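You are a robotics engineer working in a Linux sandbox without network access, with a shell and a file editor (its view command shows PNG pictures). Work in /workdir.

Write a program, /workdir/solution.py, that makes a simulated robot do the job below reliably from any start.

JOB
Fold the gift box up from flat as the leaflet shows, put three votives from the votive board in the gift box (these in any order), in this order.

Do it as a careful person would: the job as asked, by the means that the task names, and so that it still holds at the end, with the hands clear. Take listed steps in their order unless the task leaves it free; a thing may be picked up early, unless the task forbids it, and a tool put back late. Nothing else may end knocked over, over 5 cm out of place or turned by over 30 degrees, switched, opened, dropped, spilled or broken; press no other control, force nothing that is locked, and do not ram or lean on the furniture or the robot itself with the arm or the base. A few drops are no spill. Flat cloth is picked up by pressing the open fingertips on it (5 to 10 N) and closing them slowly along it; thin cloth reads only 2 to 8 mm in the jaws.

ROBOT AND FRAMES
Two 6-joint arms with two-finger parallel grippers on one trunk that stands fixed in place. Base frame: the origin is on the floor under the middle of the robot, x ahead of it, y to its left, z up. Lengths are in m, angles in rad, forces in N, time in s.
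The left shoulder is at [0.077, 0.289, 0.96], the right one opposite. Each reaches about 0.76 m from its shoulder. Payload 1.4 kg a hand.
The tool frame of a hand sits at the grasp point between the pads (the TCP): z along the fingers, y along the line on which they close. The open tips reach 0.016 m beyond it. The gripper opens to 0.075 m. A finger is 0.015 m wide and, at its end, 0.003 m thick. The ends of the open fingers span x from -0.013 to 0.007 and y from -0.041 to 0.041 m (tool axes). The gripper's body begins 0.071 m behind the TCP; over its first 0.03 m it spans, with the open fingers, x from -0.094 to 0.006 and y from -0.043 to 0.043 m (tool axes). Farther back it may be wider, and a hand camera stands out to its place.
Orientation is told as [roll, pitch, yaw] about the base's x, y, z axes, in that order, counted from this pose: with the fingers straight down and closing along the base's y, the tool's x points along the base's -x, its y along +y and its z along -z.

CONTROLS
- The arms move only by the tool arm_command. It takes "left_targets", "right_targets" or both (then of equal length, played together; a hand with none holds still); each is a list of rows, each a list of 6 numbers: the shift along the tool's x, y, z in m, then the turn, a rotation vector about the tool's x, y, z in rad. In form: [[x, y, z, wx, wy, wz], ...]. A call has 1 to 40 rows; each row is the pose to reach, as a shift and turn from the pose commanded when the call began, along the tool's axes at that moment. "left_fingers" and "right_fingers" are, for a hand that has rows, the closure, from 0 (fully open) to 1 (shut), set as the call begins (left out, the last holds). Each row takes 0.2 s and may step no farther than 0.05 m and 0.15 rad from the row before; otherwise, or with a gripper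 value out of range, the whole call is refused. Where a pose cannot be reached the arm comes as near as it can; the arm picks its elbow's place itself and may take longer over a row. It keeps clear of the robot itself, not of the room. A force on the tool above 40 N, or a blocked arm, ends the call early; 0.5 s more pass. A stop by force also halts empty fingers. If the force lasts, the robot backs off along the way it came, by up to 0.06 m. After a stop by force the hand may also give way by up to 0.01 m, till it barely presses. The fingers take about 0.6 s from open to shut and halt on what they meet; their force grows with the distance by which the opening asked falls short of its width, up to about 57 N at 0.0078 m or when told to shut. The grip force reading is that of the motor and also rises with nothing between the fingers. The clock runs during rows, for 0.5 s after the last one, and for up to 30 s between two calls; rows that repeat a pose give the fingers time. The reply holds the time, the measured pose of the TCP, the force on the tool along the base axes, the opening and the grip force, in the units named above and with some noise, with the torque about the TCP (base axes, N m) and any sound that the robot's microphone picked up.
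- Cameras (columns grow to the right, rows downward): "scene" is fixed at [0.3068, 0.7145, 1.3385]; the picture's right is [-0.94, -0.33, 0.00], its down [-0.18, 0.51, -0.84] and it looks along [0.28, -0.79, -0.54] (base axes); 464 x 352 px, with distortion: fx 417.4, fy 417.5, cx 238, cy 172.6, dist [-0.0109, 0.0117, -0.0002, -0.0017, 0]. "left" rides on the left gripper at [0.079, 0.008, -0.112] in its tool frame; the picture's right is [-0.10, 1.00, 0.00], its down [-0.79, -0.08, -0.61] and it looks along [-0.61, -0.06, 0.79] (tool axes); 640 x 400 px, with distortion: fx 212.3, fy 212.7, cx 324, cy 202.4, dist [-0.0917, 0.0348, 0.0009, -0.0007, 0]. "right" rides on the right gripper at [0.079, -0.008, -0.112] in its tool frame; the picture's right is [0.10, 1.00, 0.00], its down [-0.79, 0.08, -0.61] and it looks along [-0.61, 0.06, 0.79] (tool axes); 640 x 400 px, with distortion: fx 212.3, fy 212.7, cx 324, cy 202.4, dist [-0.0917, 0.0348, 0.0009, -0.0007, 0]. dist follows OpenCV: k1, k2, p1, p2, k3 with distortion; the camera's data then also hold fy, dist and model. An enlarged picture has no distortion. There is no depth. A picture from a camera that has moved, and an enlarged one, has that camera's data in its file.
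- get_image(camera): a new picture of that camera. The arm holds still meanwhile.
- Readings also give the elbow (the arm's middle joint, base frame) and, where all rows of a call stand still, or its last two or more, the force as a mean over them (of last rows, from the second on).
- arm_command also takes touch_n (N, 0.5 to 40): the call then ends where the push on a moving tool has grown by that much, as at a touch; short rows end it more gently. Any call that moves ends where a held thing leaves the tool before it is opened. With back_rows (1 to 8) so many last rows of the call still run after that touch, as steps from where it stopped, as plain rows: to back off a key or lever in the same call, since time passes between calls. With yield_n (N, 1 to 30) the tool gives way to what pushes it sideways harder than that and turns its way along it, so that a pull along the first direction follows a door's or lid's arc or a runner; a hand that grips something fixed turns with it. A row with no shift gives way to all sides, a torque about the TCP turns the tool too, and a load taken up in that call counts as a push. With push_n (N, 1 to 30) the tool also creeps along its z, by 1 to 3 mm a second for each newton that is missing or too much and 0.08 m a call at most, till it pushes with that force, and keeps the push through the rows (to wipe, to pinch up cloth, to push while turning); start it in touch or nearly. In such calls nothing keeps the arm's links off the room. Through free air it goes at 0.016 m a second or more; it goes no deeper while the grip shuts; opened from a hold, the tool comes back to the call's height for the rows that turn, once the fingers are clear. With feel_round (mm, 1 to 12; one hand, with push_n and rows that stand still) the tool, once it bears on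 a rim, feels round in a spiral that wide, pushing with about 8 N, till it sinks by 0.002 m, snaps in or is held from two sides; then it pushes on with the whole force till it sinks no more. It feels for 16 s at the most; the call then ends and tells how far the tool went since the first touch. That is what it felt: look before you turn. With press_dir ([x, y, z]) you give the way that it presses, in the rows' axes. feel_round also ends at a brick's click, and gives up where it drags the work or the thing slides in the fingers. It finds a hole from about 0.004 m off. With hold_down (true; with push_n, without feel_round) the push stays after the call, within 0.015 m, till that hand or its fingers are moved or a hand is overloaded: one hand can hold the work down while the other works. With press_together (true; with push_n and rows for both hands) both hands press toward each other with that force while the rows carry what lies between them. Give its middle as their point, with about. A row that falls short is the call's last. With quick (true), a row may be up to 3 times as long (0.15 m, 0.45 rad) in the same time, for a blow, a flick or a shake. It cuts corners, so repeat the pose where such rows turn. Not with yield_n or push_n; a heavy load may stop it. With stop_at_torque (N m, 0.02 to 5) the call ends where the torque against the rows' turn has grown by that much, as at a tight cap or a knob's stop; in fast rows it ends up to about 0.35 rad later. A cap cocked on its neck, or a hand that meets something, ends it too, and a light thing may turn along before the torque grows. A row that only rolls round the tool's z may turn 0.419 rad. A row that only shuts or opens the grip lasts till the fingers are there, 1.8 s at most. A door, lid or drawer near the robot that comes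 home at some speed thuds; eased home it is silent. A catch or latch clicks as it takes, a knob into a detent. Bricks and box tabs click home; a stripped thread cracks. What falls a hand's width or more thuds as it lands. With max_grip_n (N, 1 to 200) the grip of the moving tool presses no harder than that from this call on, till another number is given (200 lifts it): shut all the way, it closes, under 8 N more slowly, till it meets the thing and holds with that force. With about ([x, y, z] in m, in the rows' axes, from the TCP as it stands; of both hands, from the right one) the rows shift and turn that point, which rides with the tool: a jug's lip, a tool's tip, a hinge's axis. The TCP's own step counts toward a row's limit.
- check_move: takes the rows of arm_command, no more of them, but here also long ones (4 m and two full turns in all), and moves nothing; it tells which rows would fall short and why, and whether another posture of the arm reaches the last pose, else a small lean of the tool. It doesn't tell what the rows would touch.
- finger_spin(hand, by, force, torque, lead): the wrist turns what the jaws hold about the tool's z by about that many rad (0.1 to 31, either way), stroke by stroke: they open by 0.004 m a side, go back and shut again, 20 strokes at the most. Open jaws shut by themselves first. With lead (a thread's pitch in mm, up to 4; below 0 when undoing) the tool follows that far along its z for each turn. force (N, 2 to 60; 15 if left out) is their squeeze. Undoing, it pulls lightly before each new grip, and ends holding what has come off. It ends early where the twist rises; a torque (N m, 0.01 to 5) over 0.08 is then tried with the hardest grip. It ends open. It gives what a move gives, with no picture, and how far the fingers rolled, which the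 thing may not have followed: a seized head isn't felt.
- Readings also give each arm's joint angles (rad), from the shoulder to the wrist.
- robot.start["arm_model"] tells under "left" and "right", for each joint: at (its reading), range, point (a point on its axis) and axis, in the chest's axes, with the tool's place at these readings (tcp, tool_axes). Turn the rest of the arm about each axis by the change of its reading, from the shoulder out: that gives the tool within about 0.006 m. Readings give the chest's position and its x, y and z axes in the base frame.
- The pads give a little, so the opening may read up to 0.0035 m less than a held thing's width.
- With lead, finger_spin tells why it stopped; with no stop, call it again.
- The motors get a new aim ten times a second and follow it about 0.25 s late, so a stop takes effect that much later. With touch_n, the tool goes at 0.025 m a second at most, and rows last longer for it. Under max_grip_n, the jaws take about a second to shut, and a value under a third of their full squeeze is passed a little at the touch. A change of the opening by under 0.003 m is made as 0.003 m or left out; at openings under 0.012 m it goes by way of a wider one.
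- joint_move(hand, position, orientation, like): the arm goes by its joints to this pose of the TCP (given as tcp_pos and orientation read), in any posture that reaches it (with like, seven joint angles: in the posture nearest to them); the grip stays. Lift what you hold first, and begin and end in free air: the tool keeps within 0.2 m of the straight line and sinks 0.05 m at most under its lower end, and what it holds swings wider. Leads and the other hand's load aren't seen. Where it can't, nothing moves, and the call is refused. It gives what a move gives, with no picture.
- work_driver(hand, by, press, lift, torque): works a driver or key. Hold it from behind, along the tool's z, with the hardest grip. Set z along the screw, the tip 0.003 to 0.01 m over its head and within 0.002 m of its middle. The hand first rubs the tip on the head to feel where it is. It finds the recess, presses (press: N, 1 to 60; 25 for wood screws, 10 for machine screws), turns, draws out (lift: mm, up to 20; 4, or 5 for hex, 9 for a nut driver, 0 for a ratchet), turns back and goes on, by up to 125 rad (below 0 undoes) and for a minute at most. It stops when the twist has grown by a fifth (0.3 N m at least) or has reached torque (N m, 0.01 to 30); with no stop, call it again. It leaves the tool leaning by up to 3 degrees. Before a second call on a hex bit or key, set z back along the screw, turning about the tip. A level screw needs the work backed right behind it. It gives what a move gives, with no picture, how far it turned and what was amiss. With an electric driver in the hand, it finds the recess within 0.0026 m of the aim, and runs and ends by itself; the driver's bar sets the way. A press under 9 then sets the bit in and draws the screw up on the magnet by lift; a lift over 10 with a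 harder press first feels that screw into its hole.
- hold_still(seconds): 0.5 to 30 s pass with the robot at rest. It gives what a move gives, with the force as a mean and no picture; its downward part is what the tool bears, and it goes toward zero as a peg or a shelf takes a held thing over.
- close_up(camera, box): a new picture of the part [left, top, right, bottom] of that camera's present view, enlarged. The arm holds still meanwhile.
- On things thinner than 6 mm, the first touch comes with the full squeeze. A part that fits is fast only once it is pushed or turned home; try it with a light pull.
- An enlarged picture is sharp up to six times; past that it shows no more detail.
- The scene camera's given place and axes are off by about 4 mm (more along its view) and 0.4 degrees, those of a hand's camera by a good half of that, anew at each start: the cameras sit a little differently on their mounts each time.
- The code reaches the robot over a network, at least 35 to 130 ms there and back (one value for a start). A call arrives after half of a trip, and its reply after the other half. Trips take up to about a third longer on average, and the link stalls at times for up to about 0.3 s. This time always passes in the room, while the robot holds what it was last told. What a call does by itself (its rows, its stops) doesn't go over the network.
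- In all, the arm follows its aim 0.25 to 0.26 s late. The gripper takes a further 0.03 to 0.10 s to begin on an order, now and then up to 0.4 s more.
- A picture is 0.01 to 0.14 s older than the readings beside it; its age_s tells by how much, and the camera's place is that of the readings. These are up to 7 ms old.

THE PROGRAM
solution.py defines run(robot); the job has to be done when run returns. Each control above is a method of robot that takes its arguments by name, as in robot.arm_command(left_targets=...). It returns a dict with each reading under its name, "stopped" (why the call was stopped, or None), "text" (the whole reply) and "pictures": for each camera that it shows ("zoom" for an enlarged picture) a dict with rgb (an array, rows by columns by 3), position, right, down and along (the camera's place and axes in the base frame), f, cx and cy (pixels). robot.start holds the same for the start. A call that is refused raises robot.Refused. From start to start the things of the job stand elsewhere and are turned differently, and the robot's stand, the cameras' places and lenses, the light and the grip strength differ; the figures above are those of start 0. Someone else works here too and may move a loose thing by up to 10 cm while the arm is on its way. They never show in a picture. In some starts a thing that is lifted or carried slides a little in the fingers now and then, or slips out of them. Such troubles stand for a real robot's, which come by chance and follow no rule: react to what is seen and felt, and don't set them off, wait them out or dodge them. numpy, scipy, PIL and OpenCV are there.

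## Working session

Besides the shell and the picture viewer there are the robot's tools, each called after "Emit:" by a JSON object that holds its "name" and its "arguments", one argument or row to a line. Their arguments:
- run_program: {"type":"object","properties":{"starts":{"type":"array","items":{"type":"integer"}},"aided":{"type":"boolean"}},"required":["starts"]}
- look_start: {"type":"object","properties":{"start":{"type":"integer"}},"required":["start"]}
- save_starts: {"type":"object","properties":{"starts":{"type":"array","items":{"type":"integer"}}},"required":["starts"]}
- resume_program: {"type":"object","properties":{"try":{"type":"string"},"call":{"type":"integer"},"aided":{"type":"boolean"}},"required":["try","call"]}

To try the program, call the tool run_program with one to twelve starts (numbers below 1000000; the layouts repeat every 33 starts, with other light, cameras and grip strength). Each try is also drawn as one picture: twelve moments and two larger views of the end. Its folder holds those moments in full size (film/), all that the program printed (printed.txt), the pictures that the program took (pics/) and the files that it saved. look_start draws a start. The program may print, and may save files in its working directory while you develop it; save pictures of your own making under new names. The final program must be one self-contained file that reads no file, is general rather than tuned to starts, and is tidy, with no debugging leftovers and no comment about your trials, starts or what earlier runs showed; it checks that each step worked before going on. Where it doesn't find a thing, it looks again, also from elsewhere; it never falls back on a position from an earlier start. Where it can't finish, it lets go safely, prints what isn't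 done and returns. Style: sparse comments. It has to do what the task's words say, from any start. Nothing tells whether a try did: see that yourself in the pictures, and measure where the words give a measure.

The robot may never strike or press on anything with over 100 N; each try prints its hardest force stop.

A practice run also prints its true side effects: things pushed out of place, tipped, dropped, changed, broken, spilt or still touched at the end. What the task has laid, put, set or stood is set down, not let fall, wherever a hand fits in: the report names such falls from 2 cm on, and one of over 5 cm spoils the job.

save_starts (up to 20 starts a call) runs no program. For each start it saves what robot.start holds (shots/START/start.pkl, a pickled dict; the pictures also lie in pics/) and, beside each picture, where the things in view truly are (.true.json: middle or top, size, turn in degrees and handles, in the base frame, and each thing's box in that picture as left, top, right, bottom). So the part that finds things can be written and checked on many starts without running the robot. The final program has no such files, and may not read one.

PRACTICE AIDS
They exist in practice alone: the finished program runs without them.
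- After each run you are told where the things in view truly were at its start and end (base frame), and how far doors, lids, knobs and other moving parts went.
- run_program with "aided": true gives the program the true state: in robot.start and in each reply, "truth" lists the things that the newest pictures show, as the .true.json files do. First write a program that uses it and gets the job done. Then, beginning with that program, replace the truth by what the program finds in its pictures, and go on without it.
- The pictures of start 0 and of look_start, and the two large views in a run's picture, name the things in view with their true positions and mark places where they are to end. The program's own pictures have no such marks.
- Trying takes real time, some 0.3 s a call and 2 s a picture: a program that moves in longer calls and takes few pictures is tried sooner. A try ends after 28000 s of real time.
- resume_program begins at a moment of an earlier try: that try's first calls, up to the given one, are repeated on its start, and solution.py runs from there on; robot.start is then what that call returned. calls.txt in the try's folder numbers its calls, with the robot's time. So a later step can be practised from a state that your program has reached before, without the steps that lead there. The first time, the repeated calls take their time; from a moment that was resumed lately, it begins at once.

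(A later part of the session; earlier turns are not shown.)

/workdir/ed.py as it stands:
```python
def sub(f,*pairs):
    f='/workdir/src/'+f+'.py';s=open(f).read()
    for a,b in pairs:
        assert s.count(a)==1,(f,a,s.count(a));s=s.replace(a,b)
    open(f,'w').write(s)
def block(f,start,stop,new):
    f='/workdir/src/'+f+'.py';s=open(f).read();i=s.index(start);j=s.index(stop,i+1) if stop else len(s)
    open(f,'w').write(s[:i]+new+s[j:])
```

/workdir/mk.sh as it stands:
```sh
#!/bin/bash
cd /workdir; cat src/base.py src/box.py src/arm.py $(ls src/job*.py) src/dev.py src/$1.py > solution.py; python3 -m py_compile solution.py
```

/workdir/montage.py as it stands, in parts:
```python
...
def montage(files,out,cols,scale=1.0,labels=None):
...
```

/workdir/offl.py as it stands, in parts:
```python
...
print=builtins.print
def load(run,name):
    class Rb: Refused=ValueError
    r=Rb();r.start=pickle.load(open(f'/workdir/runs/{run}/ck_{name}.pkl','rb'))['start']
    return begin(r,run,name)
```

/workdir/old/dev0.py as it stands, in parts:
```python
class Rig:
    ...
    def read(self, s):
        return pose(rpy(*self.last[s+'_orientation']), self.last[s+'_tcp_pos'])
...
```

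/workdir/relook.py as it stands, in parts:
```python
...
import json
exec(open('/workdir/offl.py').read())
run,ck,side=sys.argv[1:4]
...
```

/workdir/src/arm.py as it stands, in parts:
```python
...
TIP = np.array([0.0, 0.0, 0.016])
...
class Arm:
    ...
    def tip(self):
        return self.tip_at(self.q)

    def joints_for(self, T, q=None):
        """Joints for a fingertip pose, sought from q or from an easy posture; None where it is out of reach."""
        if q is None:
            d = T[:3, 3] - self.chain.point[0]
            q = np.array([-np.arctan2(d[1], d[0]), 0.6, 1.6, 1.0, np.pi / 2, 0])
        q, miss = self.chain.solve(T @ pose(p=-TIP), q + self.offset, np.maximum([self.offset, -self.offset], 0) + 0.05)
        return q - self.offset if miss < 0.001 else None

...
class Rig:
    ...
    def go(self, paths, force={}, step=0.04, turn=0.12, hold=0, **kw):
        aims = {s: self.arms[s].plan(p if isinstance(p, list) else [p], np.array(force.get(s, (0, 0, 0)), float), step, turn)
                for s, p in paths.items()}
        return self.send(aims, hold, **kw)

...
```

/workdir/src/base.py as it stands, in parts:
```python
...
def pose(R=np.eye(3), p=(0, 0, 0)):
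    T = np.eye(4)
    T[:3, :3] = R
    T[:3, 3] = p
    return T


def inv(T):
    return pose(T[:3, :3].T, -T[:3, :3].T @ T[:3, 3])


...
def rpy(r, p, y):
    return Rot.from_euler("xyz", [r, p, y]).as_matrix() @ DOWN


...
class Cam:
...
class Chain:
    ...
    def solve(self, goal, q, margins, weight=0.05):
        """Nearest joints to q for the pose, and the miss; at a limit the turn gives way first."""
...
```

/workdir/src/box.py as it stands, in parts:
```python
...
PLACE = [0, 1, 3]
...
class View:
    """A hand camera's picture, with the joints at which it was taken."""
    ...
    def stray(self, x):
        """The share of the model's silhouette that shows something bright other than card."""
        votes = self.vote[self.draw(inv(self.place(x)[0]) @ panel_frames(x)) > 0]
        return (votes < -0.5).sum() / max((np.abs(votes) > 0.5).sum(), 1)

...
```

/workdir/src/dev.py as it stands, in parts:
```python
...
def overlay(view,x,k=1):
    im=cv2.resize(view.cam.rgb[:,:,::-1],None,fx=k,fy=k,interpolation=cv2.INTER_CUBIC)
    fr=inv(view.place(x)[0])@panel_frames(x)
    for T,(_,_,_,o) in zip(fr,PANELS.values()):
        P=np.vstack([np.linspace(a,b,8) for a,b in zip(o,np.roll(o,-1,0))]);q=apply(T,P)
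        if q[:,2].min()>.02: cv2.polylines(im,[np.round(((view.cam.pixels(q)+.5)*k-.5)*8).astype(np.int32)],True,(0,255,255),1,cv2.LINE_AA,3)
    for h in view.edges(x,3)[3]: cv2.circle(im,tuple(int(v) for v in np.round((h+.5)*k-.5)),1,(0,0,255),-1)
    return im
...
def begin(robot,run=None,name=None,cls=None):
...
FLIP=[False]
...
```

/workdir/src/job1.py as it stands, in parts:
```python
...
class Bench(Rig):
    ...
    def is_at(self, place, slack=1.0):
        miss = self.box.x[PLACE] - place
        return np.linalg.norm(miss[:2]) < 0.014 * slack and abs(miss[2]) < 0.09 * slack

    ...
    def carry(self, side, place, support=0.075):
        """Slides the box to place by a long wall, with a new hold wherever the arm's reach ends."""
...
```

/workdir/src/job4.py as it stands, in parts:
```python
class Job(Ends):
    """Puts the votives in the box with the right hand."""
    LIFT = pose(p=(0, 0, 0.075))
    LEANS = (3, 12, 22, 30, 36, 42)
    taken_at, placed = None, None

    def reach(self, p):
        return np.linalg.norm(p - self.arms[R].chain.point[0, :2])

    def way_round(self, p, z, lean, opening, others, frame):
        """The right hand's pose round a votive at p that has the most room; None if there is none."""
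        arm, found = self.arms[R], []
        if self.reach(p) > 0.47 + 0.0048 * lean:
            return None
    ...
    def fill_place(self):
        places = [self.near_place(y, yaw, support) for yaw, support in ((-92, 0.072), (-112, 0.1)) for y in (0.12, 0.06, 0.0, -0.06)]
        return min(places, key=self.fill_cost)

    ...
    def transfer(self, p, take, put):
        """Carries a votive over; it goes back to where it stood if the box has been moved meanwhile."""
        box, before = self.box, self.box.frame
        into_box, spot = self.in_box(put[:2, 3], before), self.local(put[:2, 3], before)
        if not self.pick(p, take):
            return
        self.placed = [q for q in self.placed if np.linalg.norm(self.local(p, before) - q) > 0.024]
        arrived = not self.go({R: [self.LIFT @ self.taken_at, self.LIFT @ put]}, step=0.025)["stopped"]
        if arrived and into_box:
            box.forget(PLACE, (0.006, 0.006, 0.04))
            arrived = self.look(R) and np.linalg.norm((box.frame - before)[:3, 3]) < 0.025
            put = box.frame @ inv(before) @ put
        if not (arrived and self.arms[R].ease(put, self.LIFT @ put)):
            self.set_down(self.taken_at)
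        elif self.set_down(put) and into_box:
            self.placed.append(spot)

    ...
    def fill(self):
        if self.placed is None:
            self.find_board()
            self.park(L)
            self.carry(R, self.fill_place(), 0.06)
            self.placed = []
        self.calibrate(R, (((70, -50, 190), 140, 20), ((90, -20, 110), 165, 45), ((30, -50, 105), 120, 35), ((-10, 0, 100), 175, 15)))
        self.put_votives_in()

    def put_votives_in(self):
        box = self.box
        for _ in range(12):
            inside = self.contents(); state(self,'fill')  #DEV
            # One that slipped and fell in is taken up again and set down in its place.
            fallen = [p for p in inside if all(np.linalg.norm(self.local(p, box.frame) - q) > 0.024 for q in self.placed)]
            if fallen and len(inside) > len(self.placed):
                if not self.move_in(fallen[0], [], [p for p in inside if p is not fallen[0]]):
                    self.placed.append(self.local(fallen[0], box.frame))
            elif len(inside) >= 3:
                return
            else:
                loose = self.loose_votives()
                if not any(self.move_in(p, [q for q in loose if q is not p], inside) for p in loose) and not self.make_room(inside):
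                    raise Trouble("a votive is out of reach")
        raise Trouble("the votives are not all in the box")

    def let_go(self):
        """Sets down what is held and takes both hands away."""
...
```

View /workdir/runs/099_start219/film.png

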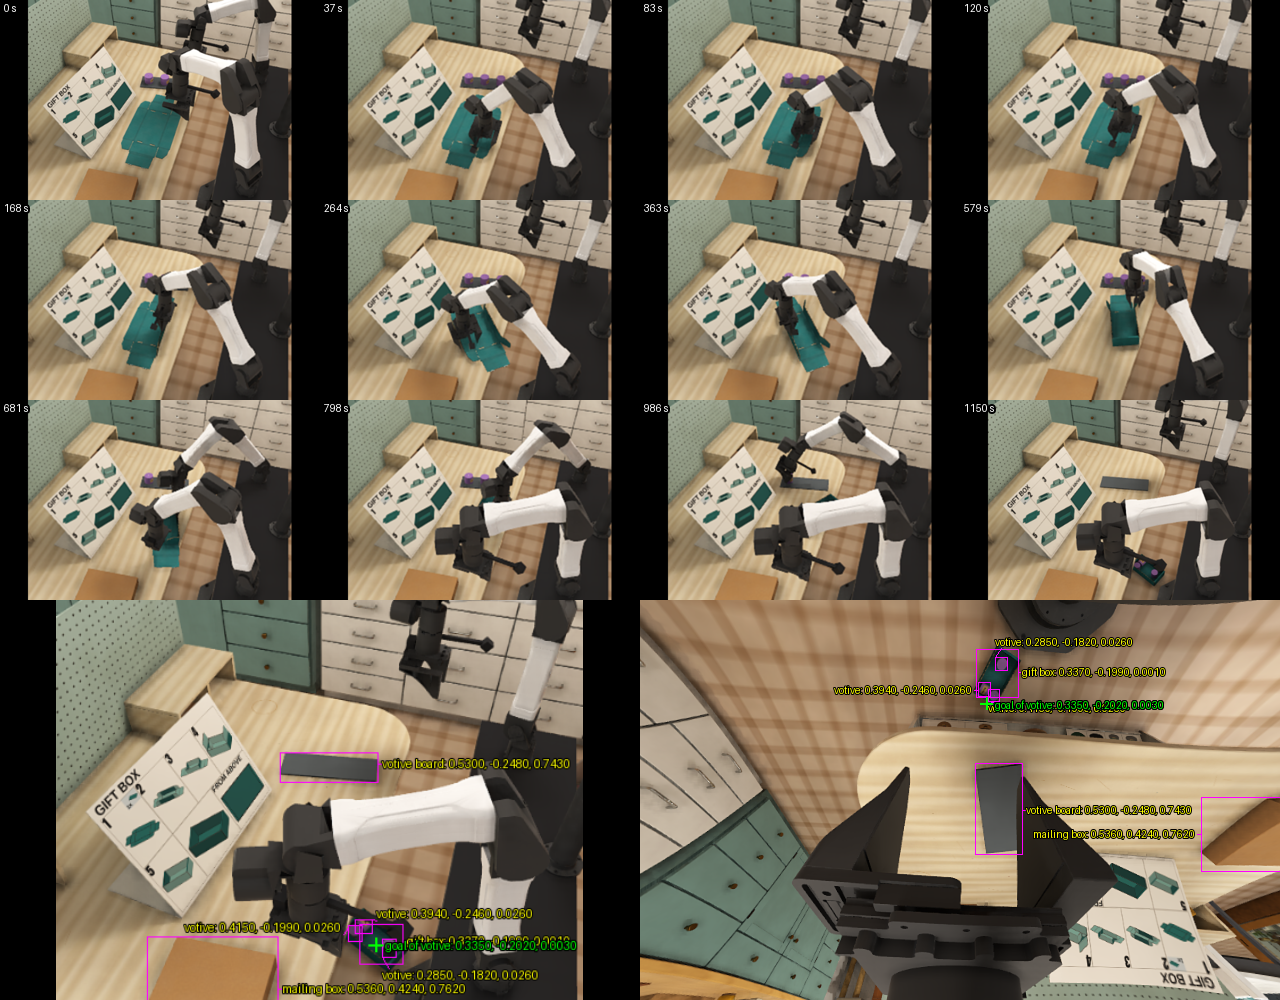

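```bash
cd /workdir && cat montage.py | head -30; ls runs/099_start219/pics/*.png | tail -42 | xargs -n1 basename | tr '\n' ' '; python3 - <<'EOF'
import cv2,numpy as np,glob,os
fs=sorted(glob.glob('/workdir/runs/099_start219/pics/*_right.png'))[-20:]
ims=[]
for f in fs:
    im=cv2.resize(cv2.imread(f),(400,250));cv2.putText(im,os.path.basename(f)[:3],(5,20),0,.7,(0,255,255),2);ims.append(im)
cv2.imwrite('/workdir/v/m219.png',np.vstack([np.hstack(ims[i:i+4]) for i in range(0,20,4)]))
EOF
```

```text
import sys,cv2,numpy as np
def montage(files,out,cols,scale=1.0,labels=None):
    ims=[cv2.imread(f) if isinstance(f,str) else f for f in files]
    ims=[cv2.resize(i,None,fx=scale,fy=scale,interpolation=cv2.INTER_CUBIC if scale>1 else cv2.INTER_AREA) for i in ims]
    h=max(i.shape[0] for i in ims);w=max(i.shape[1] for i in ims)
    rows=(len(ims)+cols-1)//cols
    M=np.zeros((rows*h,cols*w,3),np.uint8)
    for k,i in enumerate(ims):
        r,c=divmod(k,cols)
        M[r*h:r*h+i.shape[0],c*w:c*w+i.shape[1]]=i
        if labels: cv2.putText(M,str(labels[k]),(c*w+4,r*h+16),0,0.55,(0,255,255),2)
    cv2.imwrite(out,M)
if __name__=='__main__':
    out=sys.argv[1];cols=int(sys.argv[2]);sc=float(sys.argv[3]);fs=sys.argv[4:]
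    montage(fs,out,cols,sc,[f.split('/')[-1][:-4] for f in fs])
555_right.png 557_right.png 559_right.png 561_right.png 569_right.png 580_right.png 582_right.png 584_right.png 586_right.png 588_right.png 594_right.png 608_right.png 610_right.png 612_right.png 614_right.png 616_right.png 623_right.png 640_right.png 642_right.png 644_right.png 646_right.png 648_right.png 655_right.png 673_right.png 675_right.png 677_right.png 679_right.png 681_right.png 686_right.png 703_right.png 705_right.png 707_right.png 709_right.png 711_right.png 718_right.png 736_right.png 738_right.png 740_right.png 745_left.png 747_left.png 751_left.png 753_left.png 
```

View /workdir/v/m219.png

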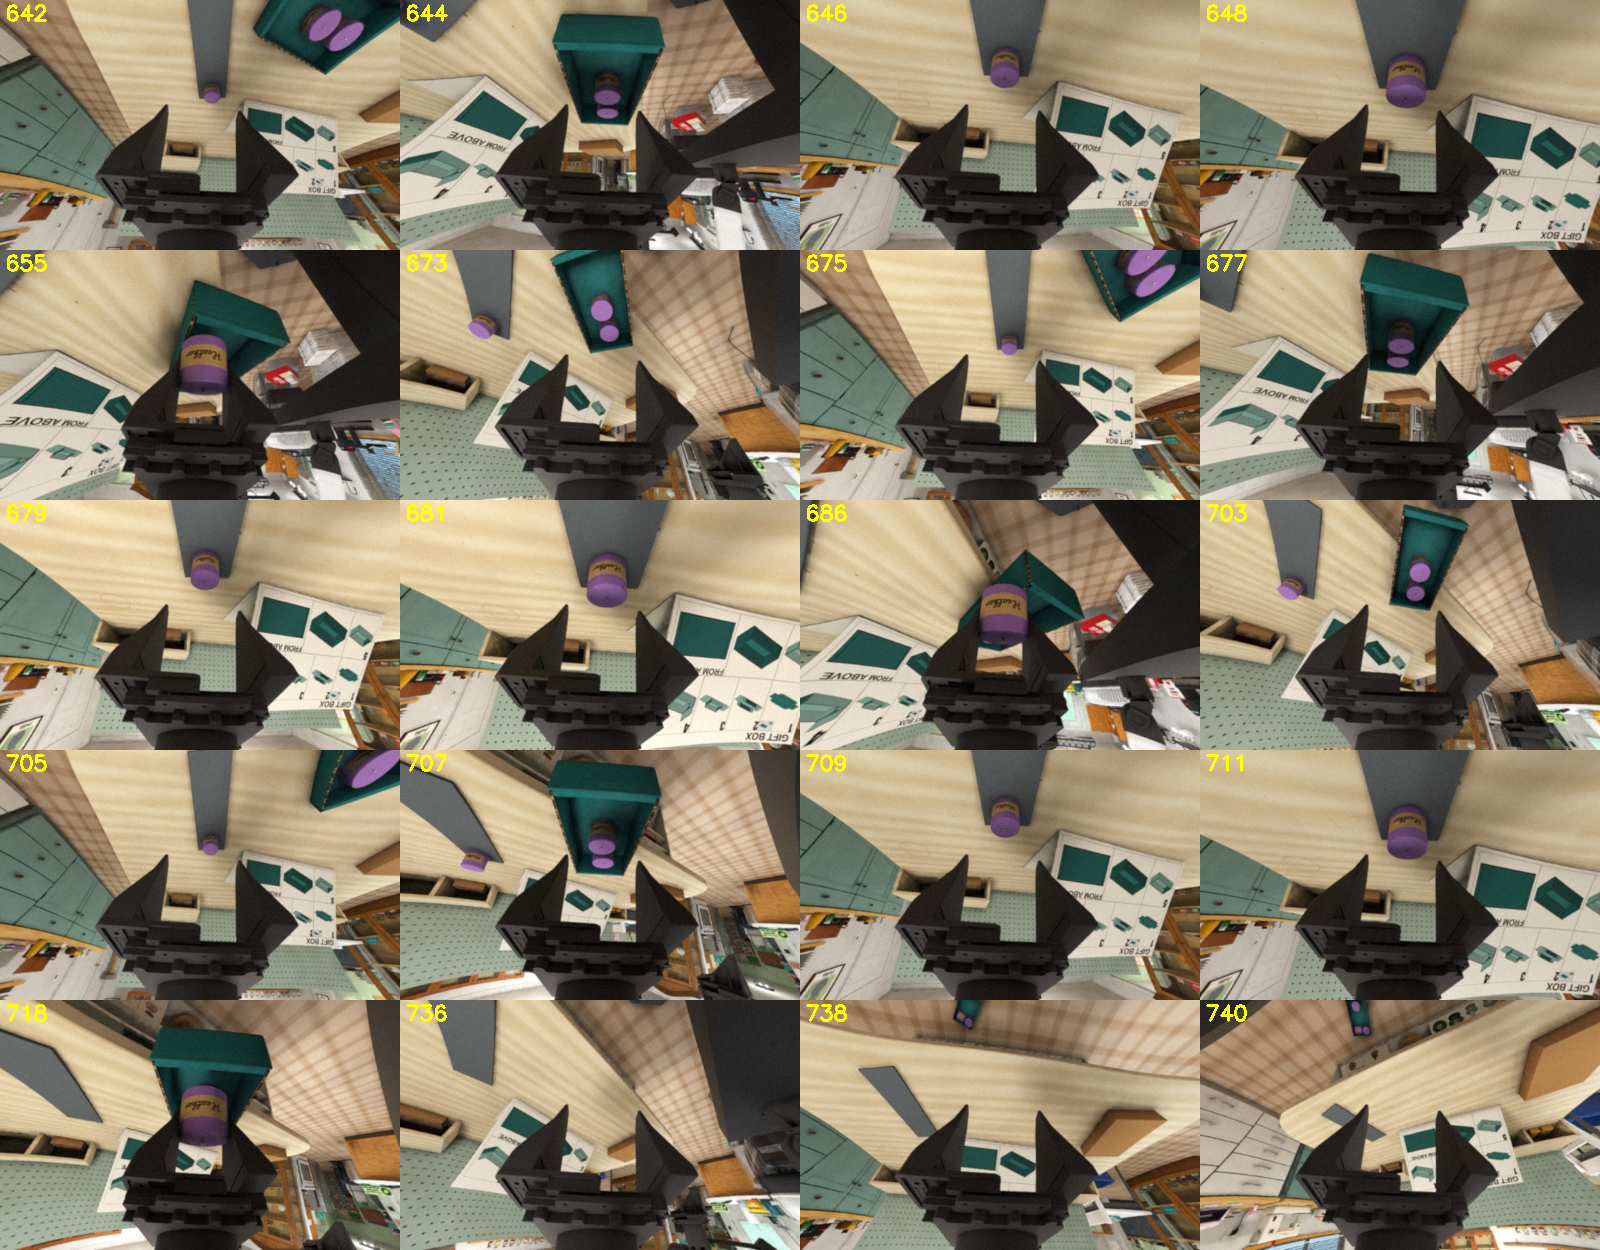

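```bash
cd /workdir && cat offl.py | head -30; python3 - <<'EOF'
import json,glob,os,numpy as np
exec(open('/workdir/src/base.py').read())
np.set_printoptions(suppress=True,precision=3,linewidth=200)
mount=pose(np.array([[0.10,1,0],[-0.79,0.08,-0.61],[-0.61,0.06,0.79]]).T,(0.079,-0.008,-0.112))
for f in sorted(glob.glob('/workdir/runs/099_start219/pics/*_right.json'))[-38:]:
    d=json.load(open(f))
    C=pose(np.array([d['right'],d['down'],d['along']]).T,d['position'])
    T=C@np.linalg.inv(mount)@pose(p=(0,0,.016))
    z=T[:3,2];x=-T[:3,0]
    print(os.path.basename(f)[:3],'tip',T[:3,3],'cam',C[:3,3],'lean',np.degrees(np.arccos(-z[2]/np.linalg.norm(z))).round(),'head',np.degrees(np.arctan2(x[1],x[0])).round())
print(d.keys())
EOF
sed -n 575,615p runs/099_start219/calls.txt | tr '\n' ';'
```

```text
import os,sys,time
os.makedirs('/tmp/o',exist_ok=True);os.chdir('/tmp/o')
exec(''.join(open(f'/workdir/src/{f}.py').read() for f in('base','box','arm','job1','job2','job3','job4','dev')))
print=builtins.print
def load(run,name):
    class Rb: Refused=ValueError
    r=Rb();r.start=pickle.load(open(f'/workdir/runs/{run}/ck_{name}.pkl','rb'))['start']
    return begin(r,run,name)
555 tip [ 0.468 -0.274  0.986] cam [ 0.37  -0.288  1.099] lean 9.0 head 3.0
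557 tip [ 0.437 -0.029  0.844] cam [ 0.435 -0.145  0.94 ] lean 19.0 head 79.0
559 tip [ 0.424 -0.27   0.873] cam [ 0.314 -0.288  0.974] lean 16.0 head 5.0
561 tip [ 0.444 -0.27   0.801] cam [ 0.333 -0.288  0.902] lean 16.0 head 5.0
569 tip [ 0.436 -0.018  0.827] cam [ 0.434 -0.134  0.924] lean 19.0 head 80.0
580 tip [ 0.391 -0.107  0.968] cam [ 0.311 -0.163  1.083] lean 9.0 head 31.0
582 tip [ 0.467 -0.277  0.986] cam [ 0.369 -0.289  1.1  ] lean 9.0 head 3.0
584 tip [ 0.436 -0.084  0.848] cam [ 0.455 -0.182  0.96 ] lean 11.0 head 90.0
586 tip [ 0.515 -0.255  0.876] cam [ 0.425 -0.272  0.995] lean 6.0 head 6.0
588 tip [ 0.535 -0.252  0.807] cam [ 0.444 -0.27   0.926] lean 6.0 head 6.0
594 tip [ 0.429 -0.075  0.823] cam [ 0.451 -0.172  0.936] lean 11.0 head 90.0
608 tip [ 0.388 -0.11   0.967] cam [ 0.309 -0.166  1.083] lean 8.0 head 31.0
610 tip [ 0.467 -0.273  0.987] cam [ 0.37  -0.287  1.101] lean 9.0 head 3.0
612 tip [ 0.433 -0.142  0.845] cam [ 0.434 -0.273  0.921] lean 28.0 head 81.0
614 tip [ 0.581 -0.236  0.859] cam [ 0.46  -0.261  0.945] lean 24.0 head 8.0
616 tip [ 0.621 -0.231  0.795] cam [ 0.499 -0.256  0.88 ] lean 24.0 head 7.0
623 tip [ 0.423 -0.13   0.821] cam [ 0.428 -0.259  0.898] lean 28.0 head 81.0
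640 tip [ 0.369 -0.091  0.968] cam [ 0.293 -0.152  1.083] lean 9.0 head 34.0
642 tip [ 0.467 -0.277  0.987] cam [ 0.37  -0.29   1.101] lean 9.0 head 3.0
644 tip [ 0.397 -0.127  0.845] cam [ 0.374 -0.252  0.925] lean 26.0 head 70.0
646 tip [ 0.584 -0.24   0.859] cam [ 0.463 -0.263  0.945] lean 24.0 head 7.0
648 tip [ 0.623 -0.236  0.799] cam [ 0.501 -0.258  0.885] lean 24.0 head 7.0
655 tip [ 0.387 -0.114  0.819] cam [ 0.368 -0.239  0.901] lean 25.0 head 70.0
673 tip [ 0.357 -0.069  0.963] cam [ 0.288 -0.134  1.08 ] lean 7.0 head 39.0
675 tip [ 0.465 -0.274  0.985] cam [ 0.369 -0.288  1.1  ] lean 9.0 head 4.0
677 tip [ 0.348 -0.108  0.843] cam [ 0.305 -0.227  0.926] lean 25.0 head 63.0
679 tip [ 0.583 -0.243  0.857] cam [ 0.462 -0.265  0.944] lean 23.0 head 7.0
681 tip [ 0.627 -0.238  0.799] cam [ 0.505 -0.259  0.885] lean 24.0 head 7.0
686 tip [ 0.338 -0.1    0.816] cam [ 0.3   -0.218  0.902] lean 23.0 head 63.0
703 tip [ 0.332 -0.089  0.962] cam [ 0.263 -0.153  1.08 ] lean 7.0 head 38.0
705 tip [ 0.465 -0.277  0.985] cam [ 0.368 -0.291  1.1  ] lean 9.0 head 4.0
707 tip [ 0.293 -0.064  0.843] cam [ 0.189 -0.131  0.929] lean 24.0 head 32.0
709 tip [ 0.584 -0.242  0.858] cam [ 0.462 -0.265  0.944] lean 24.0 head 7.0
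711 tip [ 0.623 -0.236  0.796] cam [ 0.501 -0.258  0.882] lean 24.0 head 7.0
718 tip [ 0.296 -0.069  0.818] cam [ 0.194 -0.135  0.906] lean 23.0 head 32.0
736 tip [ 0.31  -0.063  0.971] cam [ 0.245 -0.137  1.085] lean 9.0 head 44.0
738 tip [0.347 0.003 0.928] cam [0.256 0.    1.048] lean 7.0 head 3.0
740 tip [0.302 0.012 0.974] cam [0.201 0.055 1.077] lean 15.0 head -27.0
dict_keys(['position', 'right', 'down', 'along', 'f', 'cx', 'cy', 'fy', 'dist', 'model', 'age_s'])
575 930.4 s arm_command;576 931.6 s arm_command;577 932.6 s arm_command;578 933.6 s arm_command;579 934.4 s arm_command;580 935.8 s arm_command;581 937.2 s arm_command;582 941.3 s arm_command;583 941.4 s get_image;584 945.0 s arm_command;585 945.1 s get_image;586 950.2 s arm_command;587 950.3 s get_image;588 954.8 s arm_command;589 954.9 s get_image;590 957.0 s arm_command;591 957.1 s get_image;592 958.9 s arm_command;593 959.9 s arm_command;594 960.9 s arm_command;595 961.9 s arm_command;596 964.7 s arm_command;597 968.1 s arm_command;598 968.2 s get_image;599 972.0 s arm_command;600 973.0 s arm_command;601 974.0 s arm_command;602 975.1 s arm_command;603 976.7 s arm_command;604 977.9 s arm_command;605 978.9 s arm_command;606 979.9 s arm_command;607 981.1 s arm_command;608 982.1 s arm_command;609 983.1 s arm_command;610 984.1 s arm_command;611 984.9 s arm_command;612 986.4 s arm_command;613 987.8 s arm_command;614 991.8 s arm_command;615 991.9 s get_image;
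```

```bash
cd /workdir && cat > src/e1.py <<'EOF'
def run(robot):
    r=robot.start
    def show(r):
        T=pose(rpy(*r['right_orientation']),r['right_tcp_pos'])@pose(p=TIP)
        print('tip',T[:3,3].round(4),'w',r['right_opening'],[ (t['name'],t['centre'],t.get('tilt'),t.get('yaw')) for t in r['truth'] if t['name'] in('votive','gift box')])
    show(robot.get_image(camera='right'))
    show(robot.get_image(camera='scene'))
EOF
./mk.sh e1
```

```text
(no output)
```

Emit:
{"name": "resume_program", "arguments": {
  "try": "099_start219",
  "call": 597,
  "aided": true
}}

```text
start 219: the program crashed; ended at 968 s after 1 calls; force stops 0; side effects: fb votive3 is still touched; picture: runs/100_start219/film.png
truly, at the start (base frame, m): gift box middle [0.488, 0.06, 0.741], turned -88.0 degrees; votive middle [0.445, -0.266, 0.769], turned -78.0 degrees; gift box inside top [0.492, 0.061, 0.743], turned -88.0 degrees; votive middle [0.615, -0.23, 0.769], turned -78.0 degrees; votive middle [0.53, -0.248, 0.769], turned -78.0 degrees; gift box front wall middle [0.405, 0.058, 0.741], turned to -0.0 degrees (shut 90.0, open 0.0); gift box left front ear middle [0.403, 0.182, 0.741], turned to -0.0 degrees (shut 90.0, open 0.0); gift box right front ear middle [0.41, -0.067, 0.741], turned to -0.0 degrees (shut 90.0, open 0.0); gift box right inner wall middle [0.494, -0.129, 0.741], turned to -0.0 degrees (shut 90.0, open 0.0); gift box right wall top middle [0.493, -0.099, 0.741], turned to -0.0 degrees (shut 90.0, open 0.0); gift box left outer wall middle [0.484, 0.19, 0.741], turned to 0.0 degrees (shut 90.0, open 0.0); gift box right outer wall middle [0.492, -0.069, 0.741], turned to 0.0 degrees (shut 90.0, open 0.0); votive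 board middle [0.53, -0.248, 0.743], turned -78.0 degrees; gift box left wall top middle [0.483, 0.22, 0.741], turned to -0.0 degrees (shut 90.0, open 0.0); gift box left inner wall middle [0.482, 0.25, 0.741], turned to -0.0 degrees (shut 90.0, open 0.0); gift box back wall middle [0.571, 0.063, 0.741], turned to -0.0 degrees (shut 90.0, open 0.0)
truly, at the end (base frame, m): gift box middle [0.376, -0.042, 0.741], turned 57.0 degrees; votive middle [0.404, 0.012, 0.766], turned -33.0 degrees; gift box inside top [0.372, -0.039, 0.743], turned 57.0 degrees; votive middle [0.376, -0.039, 0.766], turned -20.0 degrees; votive middle [0.369, -0.123, 0.827], turned -11.0 degrees; gift box left wall top middle [0.321, -0.126, 0.795], turned to 88.7 degrees (shut 90.0, open 0.0); gift box left front ear middle [0.348, -0.143, 0.767], turned to 89.5 degrees (shut 90.0, open 0.0); gift box left inner wall middle [0.323, -0.123, 0.769], turned to 90.6 degrees (shut 90.0, open 0.0); gift box left outer wall middle [0.32, -0.129, 0.768], turned to 89.5 degrees (shut 90.0, open 0.0); gift box front wall middle [0.423, -0.072, 0.768], turned to 89.8 degrees (shut 90.0, open 0.0); gift box left back ear middle [0.295, -0.108, 0.767], turned to 89.5 degrees (shut 90.0, open 0.0); gift box back wall middle [0.328, -0.011, 0.768], turned to 89.5 degrees (shut 90.0, open 0.0); gift box right wall top middle [0.43, 0.043, 0.795], turned to 90.0 degrees (shut 90.0, open 0.0); gift box right inner wall middle [0.428, 0.039, 0.768], turned to 89.2 degrees (shut 90.0, open 0.0); gift box right front ear middle [0.457, 0.025, 0.767], turned to 89.5 degrees (shut 90.0, open 0.0); gift box right outer wall middle [0.432, 0.045, 0.768], turned to 89.5 degrees (shut 90.0, open 0.0)
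truly, parts that move: gift box front wall turns from 90 (shut) to 0 (open) degrees: -0 at the start, -0 to 158.5 on the way, 89.8 at the end; gift box left front ear turns from 90 (shut) to 0 (open) degrees: -0 at the start, -58.6 to 161 on the way, 89.5 at the end; gift box right front ear turns from 90 (shut) to 0 (open) degrees: -0 at the start, -58.6 to 154.7 on the way, 89.5 at the end; gift box right inner wall turns from 90 (shut) to 0 (open) degrees: -0 at the start, -0 to 106.4 on the way, 89.2 at the end; gift box right wall top turns from 90 (shut) to 0 (open) degrees: -0 at the start, -0 to 99.3 on the way, 90 at the end; gift box left outer wall turns from 90 (shut) to 0 (open) degrees: 0 at the start, -1.6 to 90.5 on the way, 89.5 at the end; gift box right outer wall turns from 90 (shut) to 0 (open) degrees: 0 at the start, -3.2 to 90.5 on the way, 89.5 at the end; gift box left wall top turns from 90 (shut) to 0 (open) degrees: -0 at the start, -0 to 99.4 on the way, 88.7 at the end
Traceback (most recent call last):
  File "solution.py", line 1686, in run
    show(robot.get_image(camera='right'))
    ~~~~^^^^^^^^^^^^^^^^^^^^^^^^^^^^^^^^^
  File "solution.py", line 1684, in show
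    T=pose(rpy(*r['right_orientation']),r['right_tcp_pos'])@pose(p=TIP)
                ~^^^^^^^^^^^^^^^^^^^^^
KeyError: 'right_orientation'
```

```bash
cd /workdir && python3 - <<'EOF'
import sys;sys.path.insert(0,'/workdir')
from ed import *
sub('job4',
("""    LIFT = pose(p=(0, 0, 0.075))
""","""    LIFT, OVER = pose(p=(0, 0, 0.075)), pose(p=(0, 0, 0.11))
"""),
("""    taken_at, placed = None, None
""","""    taken_at, placed, site = None, None, None
"""),
("""        arrived = not self.go({R: [self.LIFT @ self.taken_at, self.LIFT @ put]}, step=0.025)["stopped"]
""","""        arrived = not self.go({R: [self.OVER @ self.taken_at, self.OVER @ put]}, step=0.025)["stopped"]
        print('  SAG',((self.arms[R].tip-self.OVER@put)[:3,3]*1e3).round(),[round(t['centre'][2]-.023-.796,3) for t in getattr(self,'truth',[]) if t['name']=='votive' and t['centre'][2]>.79])  #DEV
"""),
("""            self.carry(R, self.fill_place(), 0.06)
""","""            self.site = self.fill_place()
            self.carry(R, self.site, 0.06)
"""),
("""            elif len(inside) >= 3:
                return
""","""            elif len(inside) >= 3:
                return
            elif not self.is_at(self.site, 3):
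                self.carry(R, self.site, 0.06)
"""))
EOF
cat > src/e1.py <<'EOF'
def run(robot):
    g=begin(robot,'098_start87','fill_3');FLIP[0]=True
    g.site=g.box.x[PLACE]+(0.02,0.05,-0.35)
    try: g.put_votives_in();g.let_go()
    except Exception:
        import traceback;print(traceback.format_exc()[-900:])
EOF
./mk.sh e1; grep "^> " runs/098_start87/log.txt | cut -c1-20; wc -l runs/098_start87/calls.txt; head -3 runs/098_start87/calls.txt;  tail -3 runs/098_start87/calls.txt
```

```text
> fill_1 #469 clicks
> fill_2 #498 clicks
> fill_3 #525 clicks
> fill_4 #556 clicks
558 runs/098_start87/calls.txt
1 0.8 s joint_move
2 4.2 s arm_command
3 4.3 s get_image
556 907.7 s get_image
557 908.9 s arm_command
558 913.5 s arm_command
```

Emit:
{"name": "resume_program", "arguments": {
  "try": "098_start87",
  "call": 525,
  "aided": true
}}

```text
start 87: the program ran to its end; ended at 1024 s after 106 calls; force stops 0; side effects: none; picture: runs/101_start87/film.png
truly, at the start (base frame, m): gift box middle [0.488, 0.06, 0.741], turned -88.0 degrees; votive middle [0.445, -0.266, 0.769], turned -78.0 degrees; gift box inside top [0.492, 0.061, 0.743], turned -88.0 degrees; votive middle [0.615, -0.23, 0.769], turned -78.0 degrees; votive middle [0.53, -0.248, 0.769], turned -78.0 degrees; gift box front wall middle [0.405, 0.058, 0.741], turned to -0.0 degrees (shut 90.0, open 0.0); gift box left front ear middle [0.403, 0.182, 0.741], turned to -0.0 degrees (shut 90.0, open 0.0); gift box right front ear middle [0.41, -0.067, 0.741], turned to -0.0 degrees (shut 90.0, open 0.0); gift box left outer wall middle [0.484, 0.19, 0.741], turned to 0.0 degrees (shut 90.0, open 0.0); gift box right outer wall middle [0.492, -0.069, 0.741], turned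 to 0.0 degrees (shut 90.0, open 0.0); gift box left wall top middle [0.483, 0.22, 0.741], turned to -0.0 degrees (shut 90.0, open 0.0); gift box right wall top middle [0.493, -0.099, 0.741], turned to -0.0 degrees (shut 90.0, open 0.0); gift box left inner wall middle [0.482, 0.25, 0.741], turned to -0.0 degrees (shut 90.0, open 0.0); gift box right inner wall middle [0.494, -0.129, 0.741], turned to -0.0 degrees (shut 90.0, open 0.0); gift box back wall middle [0.571, 0.063, 0.741], turned to -0.0 degrees (shut 90.0, open 0.0); gift box left back ear middle [0.566, 0.188, 0.741], turned to 0.0 degrees (shut 90.0, open 0.0)
truly, at the end (base frame, m): gift box middle [0.453, 0.04, 0.741], turned 69.0 degrees; votive middle [0.464, 0.093, 0.766], turned -16.0 degrees; gift box inside top [0.45, 0.041, 0.743], turned 69.0 degrees; votive middle [0.451, 0.037, 0.766], turned -7.0 degrees; votive middle [0.433, -0.014, 0.766], turned -14.0 degrees; mailing box middle [0.536, 0.424, 0.762], turned 7.0 degrees; votive board middle [0.53, -0.248, 0.743], turned -78.0 degrees; gift box left wall top middle [0.417, -0.054, 0.795], turned to 90.4 degrees (shut 90.0, open 0.0); gift box right wall top middle [0.49, 0.133, 0.795], turned to 89.2 degrees (shut 90.0, open 0.0); gift box left outer wall middle [0.416, -0.057, 0.768], turned to 89.5 degrees (shut 90.0, open 0.0); gift box left inner wall middle [0.418, -0.05, 0.768], turned to 88.8 degrees (shut 90.0, open 0.0); gift box right outer wall middle [0.491, 0.136, 0.768], turned to 89.5 degrees (shut 90.0, open 0.0); gift box right inner wall middle [0.489, 0.129, 0.769], turned to 90.0 degrees (shut 90.0, open 0.0); gift box back wall middle [0.401, 0.06, 0.768], turned to 90.0 degrees (shut 90.0, open 0.0)
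truly, parts that move: gift box front wall turns from 90 (shut) to 0 (open) degrees: -0 at the start, -0 to 89.4 on the way, 89.4 at the end; gift box left front ear turns from 90 (shut) to 0 (open) degrees: -0 at the start, -0 to -0 on the way, -0 at the end; gift box right front ear turns from 90 (shut) to 0 (open) degrees: -0 at the start, -0 to 89.5 on the way, 89.5 at the end; gift box left outer wall turns from 90 (shut) to 0 (open) degrees: 0 at the start, 0 to 89.5 on the way, 89.5 at the end; gift box right outer wall turns from 90 (shut) to 0 (open) degrees: 0 at the start, 0 to 89.5 on the way, 89.5 at the end; gift box left wall top turns from 90 (shut) to 0 (open) degrees: -0 at the start, -0 to 90.4 on the way, 90.4 at the end; gift box right wall top turns from 90 (shut) to 0 (open) degrees: -0 at the start, -0 to 89.2 on the way, 89.2 at the end; gift box left inner wall turns from 90 (shut) to 0 (open) degrees: -0 at the start, -0 to 88.8 on the way, 88.8 at the end
```

```bash
cd /workdir && grep -v "^   " runs/101_start87/log.txt | cut -c1-110
```

```text
  look#527 r 230 s0.05 0.450 -0.003 0.744 -90.6 w-=93 e--=87~3 e-+=86 w+=92 e+-=88~3 e++=86 o-=87 t-=90 i-=90 
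  votives [ 641 -221][26  9  2] [441  51][14  6  5] [448  -6][15  5  5]
> fill_1 #527 clicks 2 bw=90 fw=89 liw=89 low=90 lwt=90 riw=90 row=90 rwt=89 box 0.434 -0.008 88
carry -1 [ 0.055 -0.058  0.036] [-0.05  0.   -1.  ] 4 4 [ 0.471  0.047 -1.928]
  look#536 r 147 s0.01 0.468 0.052 0.744 -109.2 w-=93 e--=87~3 e-+=86 w+=92 e+-=88~3 e++=86 o-=87 t-=90 i-=90 
  look#538 r 160 s0.04 0.469 0.046 0.743 -109.9 w-=93 e--=87~3 e-+=86 w+=92 e+-=88~3 e++=86 o-=87 t-=90 i-=90 
  votives [ 643 -222][28  8  1] [478  99][14  6  4] [466  44][15  7  4]
> fill_2 #538 clicks 2 bw=90 fw=89 liw=89 low=90 lwt=90 riw=90 row=90 rwt=89 box 0.453 0.040 69
  votives [470 102][6 9 4] [459  46][8 9 4] [ 633 -215][18 15  1]
  look#542 r 183 s0.01 0.464 0.051 0.743 -109.6 w-=93 e--=87~3 e-+=86 w+=92 e+-=88~3 e++=86 o-=88 t-=90 i-=90 
  votives [473 103][ 9 10  4]
stance 30.0 -0.029
  votives [ 641 -216][26 14  0]
  votives [ 645 -214][30 16  5]
  SAG [-12.  -4. -17.] [0.025]
  look#553 r 0 s0.59 0.464 0.051 0.743 -109.6 w-=93 e--=87~3 e-+=86 w+=92 e+-=88~3 e++=86 o-=88 t-=90 i-=90 o+
  look#553 r 54 s0.08 0.514 0.078 0.743 -111.8 w-=93 e--=87~3 e-+=86 w+=92 e+-=88~3 e++=86 o-=88 t-=90 i-=90 o
  look#570 r 207 s0.04 0.467 0.048 0.743 -109.6 w-=93 e--=87~3 e-+=86 w+=92 e+-=88~3 e++=86 o-=88 t-=90 i-=90 
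  votives [ 643 -218][27 12  1] [476 101][12  8  4] [464  45][13  8  4]
> fill_3 #570 clicks 2 bw=90 fw=89 liw=89 low=90 lwt=90 riw=90 row=90 rwt=89 box 0.453 0.040 69
  votives [470 102][6 9 4] [458  47][ 7 10  4] [ 634 -214][18 16  1]
  look#574 r 183 s0.01 0.465 0.050 0.743 -109.6 w-=93 e--=87~3 e-+=86 w+=92 e+-=88~3 e++=86 o-=88 t-=90 i-=90 
  votives [474 104][10 11  3] [463  49][12 12  2]
stance 30.0 -0.029
  votives [ 640 -216][24 14  0]
  votives [ 647 -215][31 15  3]
  SAG [-11.  -6. -18.] [0.027]
  look#584 r 0 s0.52 0.465 0.050 0.743 -109.6 w-=93 e--=87~3 e-+=86 w+=92 e+-=88~3 e++=86 o-=88 t-=90 i-=90 o+
  look#584 r 57 s0.06 0.505 0.075 0.743 -109.1 w-=93 e--=87~3 e-+=86 w+=92 e+-=88~3 e++=86 o-=88 t-=90 i-=90 o
  look#598 r 45 s0.09 0.489 0.079 0.743 -111.6 w-=93 e--=87~3 e-+=86 w+=92 e+-=88~3 e++=86 o-=88 t-=90 i-=90 o
  look#598 r 83 s0.03 0.473 0.049 0.743 -111.3 w-=93 e--=87~3 e-+=86 w+=92 e+-=88~3 e++=86 o-=88 t-=90 i-=90 o
  votives [480 103][16 10  5] [468  47][17 10  4]
> fill_4 #598 clicks 2 bw=90 fw=89 liw=89 low=90 lwt=90 riw=90 row=90 rwt=89 box 0.453 0.040 69
  votives [470 102][6 9 4] [458  47][ 7 10  4] [ 634 -217][16 15  1]
  look#602 r 183 s0.01 0.465 0.050 0.743 -109.8 w-=93 e--=87~3 e-+=86 w+=92 e+-=88~3 e++=86 o-=88 t-=90 i-=90 
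  votives [474 104][10 11  3]
stance 30.0 -0.029
  votives [ 643 -219][25 13  1]
  votives [ 649 -217][31 15  3]
  SAG [-14.  -8. -23.] [0.024]
  look#613 r 89 s0.03 0.472 0.056 0.743 -110.3 w-=93 e--=87~3 e-+=86 w+=92 e+-=88~3 e++=86 o-=88 t-=90 i-=90 o
  look#629 r 124 s0.04 0.468 0.049 0.743 -109.7 w-=93 e--=87~3 e-+=86 w+=92 e+-=88~3 e++=86 o-=88 t-=90 i-=90 
  votives [477 102][13  9  4] [465  46][14  9  4] [449  -6][16  8  3]
> fill_5 #629 clicks 2 bw=90 fw=89 liw=89 low=90 lwt=90 riw=90 row=90 rwt=89 box 0.453 0.040 69
```

```bash
cd /workdir && python3 montage.py v/m.png 2 1 runs/101_start87/fit_0542.jpg runs/101_start87/fit_0553.jpg runs/101_start87/fit_0598.jpg runs/101_start87/fit_0613.jpg; grep -A12 "stance 30" runs/101_start87/log.txt | head -30 | cut -c1-130
```

```text
stance 30.0 -0.029
  votives [ 641 -216][26 14  0]
  votives [ 645 -214][30 16  5]
   round: +[154.7 250.9 19.4] -[214.8 282.9 19.5] al -0.0 w 68.1 N 0 F [ 2 -3  2] bw=90 fw=89 liw=89 low=90 lwt=90 row=90 rwt=89 b
   gripped: +[165.0 256.1 19.3] -[204.6 277.1 19.4] al -0.1 w 44.8 N 21 F [ 1 -4  2] bw=90 fw=89 liw=89 low=90 lwt=90 row=90 rwt=8
  SAG [-12.  -4. -17.] [0.025]
  look#553 r 0 s0.59 0.464 0.051 0.743 -109.6 w-=93 e--=87~3 e-+=86 w+=92 e+-=88~3 e++=86 o-=88 t-=90 i-=90 o+=89 t+=90 i+=90 | T 
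  look#553 r 54 s0.08 0.514 0.078 0.743 -111.8 w-=93 e--=87~3 e-+=86 w+=92 e+-=88~3 e++=86 o-=88 t-=90 i-=90 o+=89 t+=90 i+=90 | T
   moved: +[164.5 252.9 85.9] -[204.0 274.0 85.8] al 0.2 w 44.8 N 21 F [-2  3 -1] bw=90 fw=89 liw=89 low=90 lwt=90 row=90 rwt=89 b
   moved: +[164.9 254.1 28.9] -[204.5 275.1 28.9] al 0.0 w 44.8 N 21 F [ 2 -1 -2] bw=90 fw=89 liw=89 low=90 lwt=90 row=90 rwt=89 b
   moved: +[162.4 255.8 22.2] -[202.0 276.8 22.1] al 0.2 w 44.8 N 21 F [0 1 0] bw=90 fw=89 liw=89 low=90 lwt=90 row=90 rwt=89 box 
   put: +[163.5 254.2 19.4] -[203.0 275.3 19.2] al 0.2 w 44.8 N 21 F [ 1 -1  3] bw=90 fw=89 liw=89 low=90 lwt=90 row=90 rwt=89 box
  look#570 r 207 s0.04 0.467 0.048 0.743 -109.6 w-=93 e--=87~3 e-+=86 w+=92 e+-=88~3 e++=86 o-=88 t-=90 i-=90 o+=89 t+=90 i+=90 | 
--
stance 30.0 -0.029
  votives [ 640 -216][24 14  0]
  votives [ 647 -215][31 15  3]
   round: +[155.5 250.2 19.6] -[215.5 282.4 19.6] al -0.0 w 68.1 N 0 F [ 1 -4  1] bw=90 fw=89 liw=89 low=90 lwt=90 row=90 rwt=89 b
   gripped: +[165.8 253.9 17.9] -[205.5 275.3 17.7] al 0.2 w 45.1 N 22 F [ 1 -2  1] bw=90 fw=89 liw=89 low=90 lwt=90 row=90 rwt=89
  SAG [-11.  -6. -18.] [0.027]
  look#584 r 0 s0.52 0.465 0.050 0.743 -109.6 w-=93 e--=87~3 e-+=86 w+=92 e+-=88~3 e++=86 o-=88 t-=90 i-=90 o+=89 t+=90 i+=90 | T 
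  look#584 r 57 s0.06 0.505 0.075 0.743 -109.1 w-=93 e--=87~3 e-+=86 w+=92 e+-=88~3 e++=86 o-=88 t-=90 i-=90 o+=89 t+=90 i+=90 | T
   moved: +[207.5 221.3 88.6] -[247.4 241.8 88.4] al 0.2 w 44.8 N 21 F [-1  1 -1] bw=90 fw=89 liw=89 low=90 lwt=90 row=90 rwt=89 b
   moved: +[204.7 225.8 30.9] -[244.5 246.3 30.7] al 0.3 w 44.8 N 21 F [-2  3  1] bw=90 fw=89 liw=89 low=90 lwt=90 row=90 rwt=89 b
   moved: +[205.4 227.1 23.5] -[245.3 247.4 23.6] al -0.1 w 44.8 N 20 F [0 0 0] bw=90 fw=89 liw=89 low=90 lwt=90 row=90 rwt=89 box
   put: +[207.9 222.3 14.9] -[247.8 242.6 15.0] al -0.1 w 44.8 N 21 F [-1  1  4] bw=90 fw=89 liw=89 low=90 lwt=90 row=90 rwt=89 bo
  look#598 r 45 s0.09 0.489 0.079 0.743 -111.6 w-=93 e--=87~3 e-+=86 w+=92 e+-=88~3 e++=86 o-=88 t-=90 i-=90 o+=89 t+=90 i+=90 | T
--
stance 30.0 -0.029
  votives [ 643 -219][25 13  1]
```

View /workdir/v/m.png

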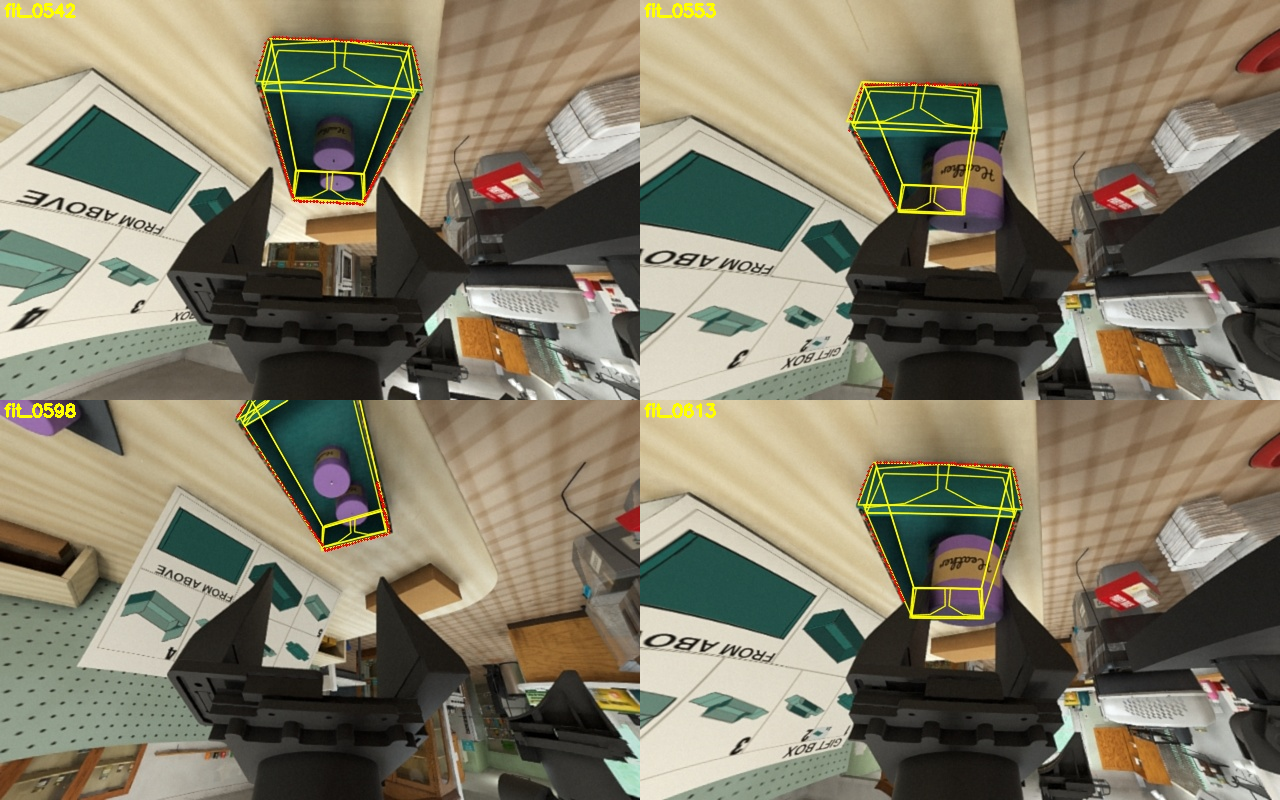

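```bash
cd /workdir && ls runs/101_start87/pics/*.png | xargs -n1 basename | tr '\n' ' '; sed -n 538,556p runs/101_start87/calls.txt | tr '\n' ';'; python3 - <<'EOF'
import json,glob
exec(open('/workdir/offl.py').read())
g=load('101_start87','fill_2');a=g.arms[R]
ims=[]
for f in sorted(glob.glob('/workdir/runs/101_start87/pics/*_right.json')):
    d=json.load(open(f))
    if 'position' not in d: continue
    if not os.path.exists(f[:-5]+'.png'): continue
    d['rgb']=cv2.imread(f[:-5]+'.png')[:,:,::-1];cam=Cam(d)
    a.q=a.joints_for(cam.T@inv(a.camera)@pose(p=TIP));a.q=a.chain.solve(cam.T@inv(a.camera),a.q,(-.1,-.1))[0]
    v=View(cam,a);print(os.path.basename(f),a.tip[:3,3].round(3),np.degrees(a.q).round(),round(v.stray(g.box.x),2),d.get('age_s'))
    im=overlay(v,g.box.x);cv2.putText(im,os.path.basename(f),(5,20),0,.7,(0,255,255),2);ims.append(im)
sys.path.insert(0,'/workdir');from montage import montage
montage(ims[3:15],'/workdir/v/m.png',3,.8)
EOF
```

```text
583_right.png 585_right.png 595_right.png 597_right.png 599_right.png 601_right.png 603_right.png 605_right.png 612_right.png 630_right.png 632_right.png 634_right.png 636_right.png 638_right.png 644_right.png 659_right.png 661_right.png 663_right.png 665_right.png 667_right.png 674_right.png 691_right.png 538 882.6 s get_image;539 886.5 s arm_command;540 886.6 s get_image;541 890.5 s arm_command;542 890.6 s get_image;543 893.6 s arm_command;544 893.7 s get_image;545 895.8 s arm_command;546 895.9 s get_image;547 897.6 s arm_command;548 898.6 s arm_command;549 899.6 s arm_command;550 900.7 s arm_command;551 903.5 s arm_command;552 907.7 s arm_command;553 907.8 s get_image;554 911.9 s arm_command;555 913.0 s arm_command;556 914.0 s arm_command;583_right.json [ 0.408 -0.03   0.974] [37. 38. 53. 81. 91. -1.] 0.27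 0.032
585_right.json [ 0.41  -0.034  0.974] [36. 38. 53. 81. 91. -1.] 0.27 0.044
595_right.json [0.395 0.017 0.84 ] [ 44.  57.  50.  76.  88. -26.] 0.11 0.034
597_right.json [ 0.406 -0.002  0.967] [39. 28. 72. 61. 90. -1.] 0.04 0.023Traceback (most recent call last):
  File "<stdin>", line 10, in <module>
  File "<string>", line 111, in solve
    return _wrapfunc(a, 'clip', a_min, a_max, out=out, **kwargs)
    return _wrapit(obj, method, *args, **kwds)
    result = getattr(arr, method)(*args, **kwds)
    return um.clip(a, min, max, out=out, **kwargs)
           ~~~~~~~^^^^^^^^^^^^^^^^^^^^^^^^^^^^^^^^
TypeError: '>=' not supported between instances of 'NoneType' and 'float'
```

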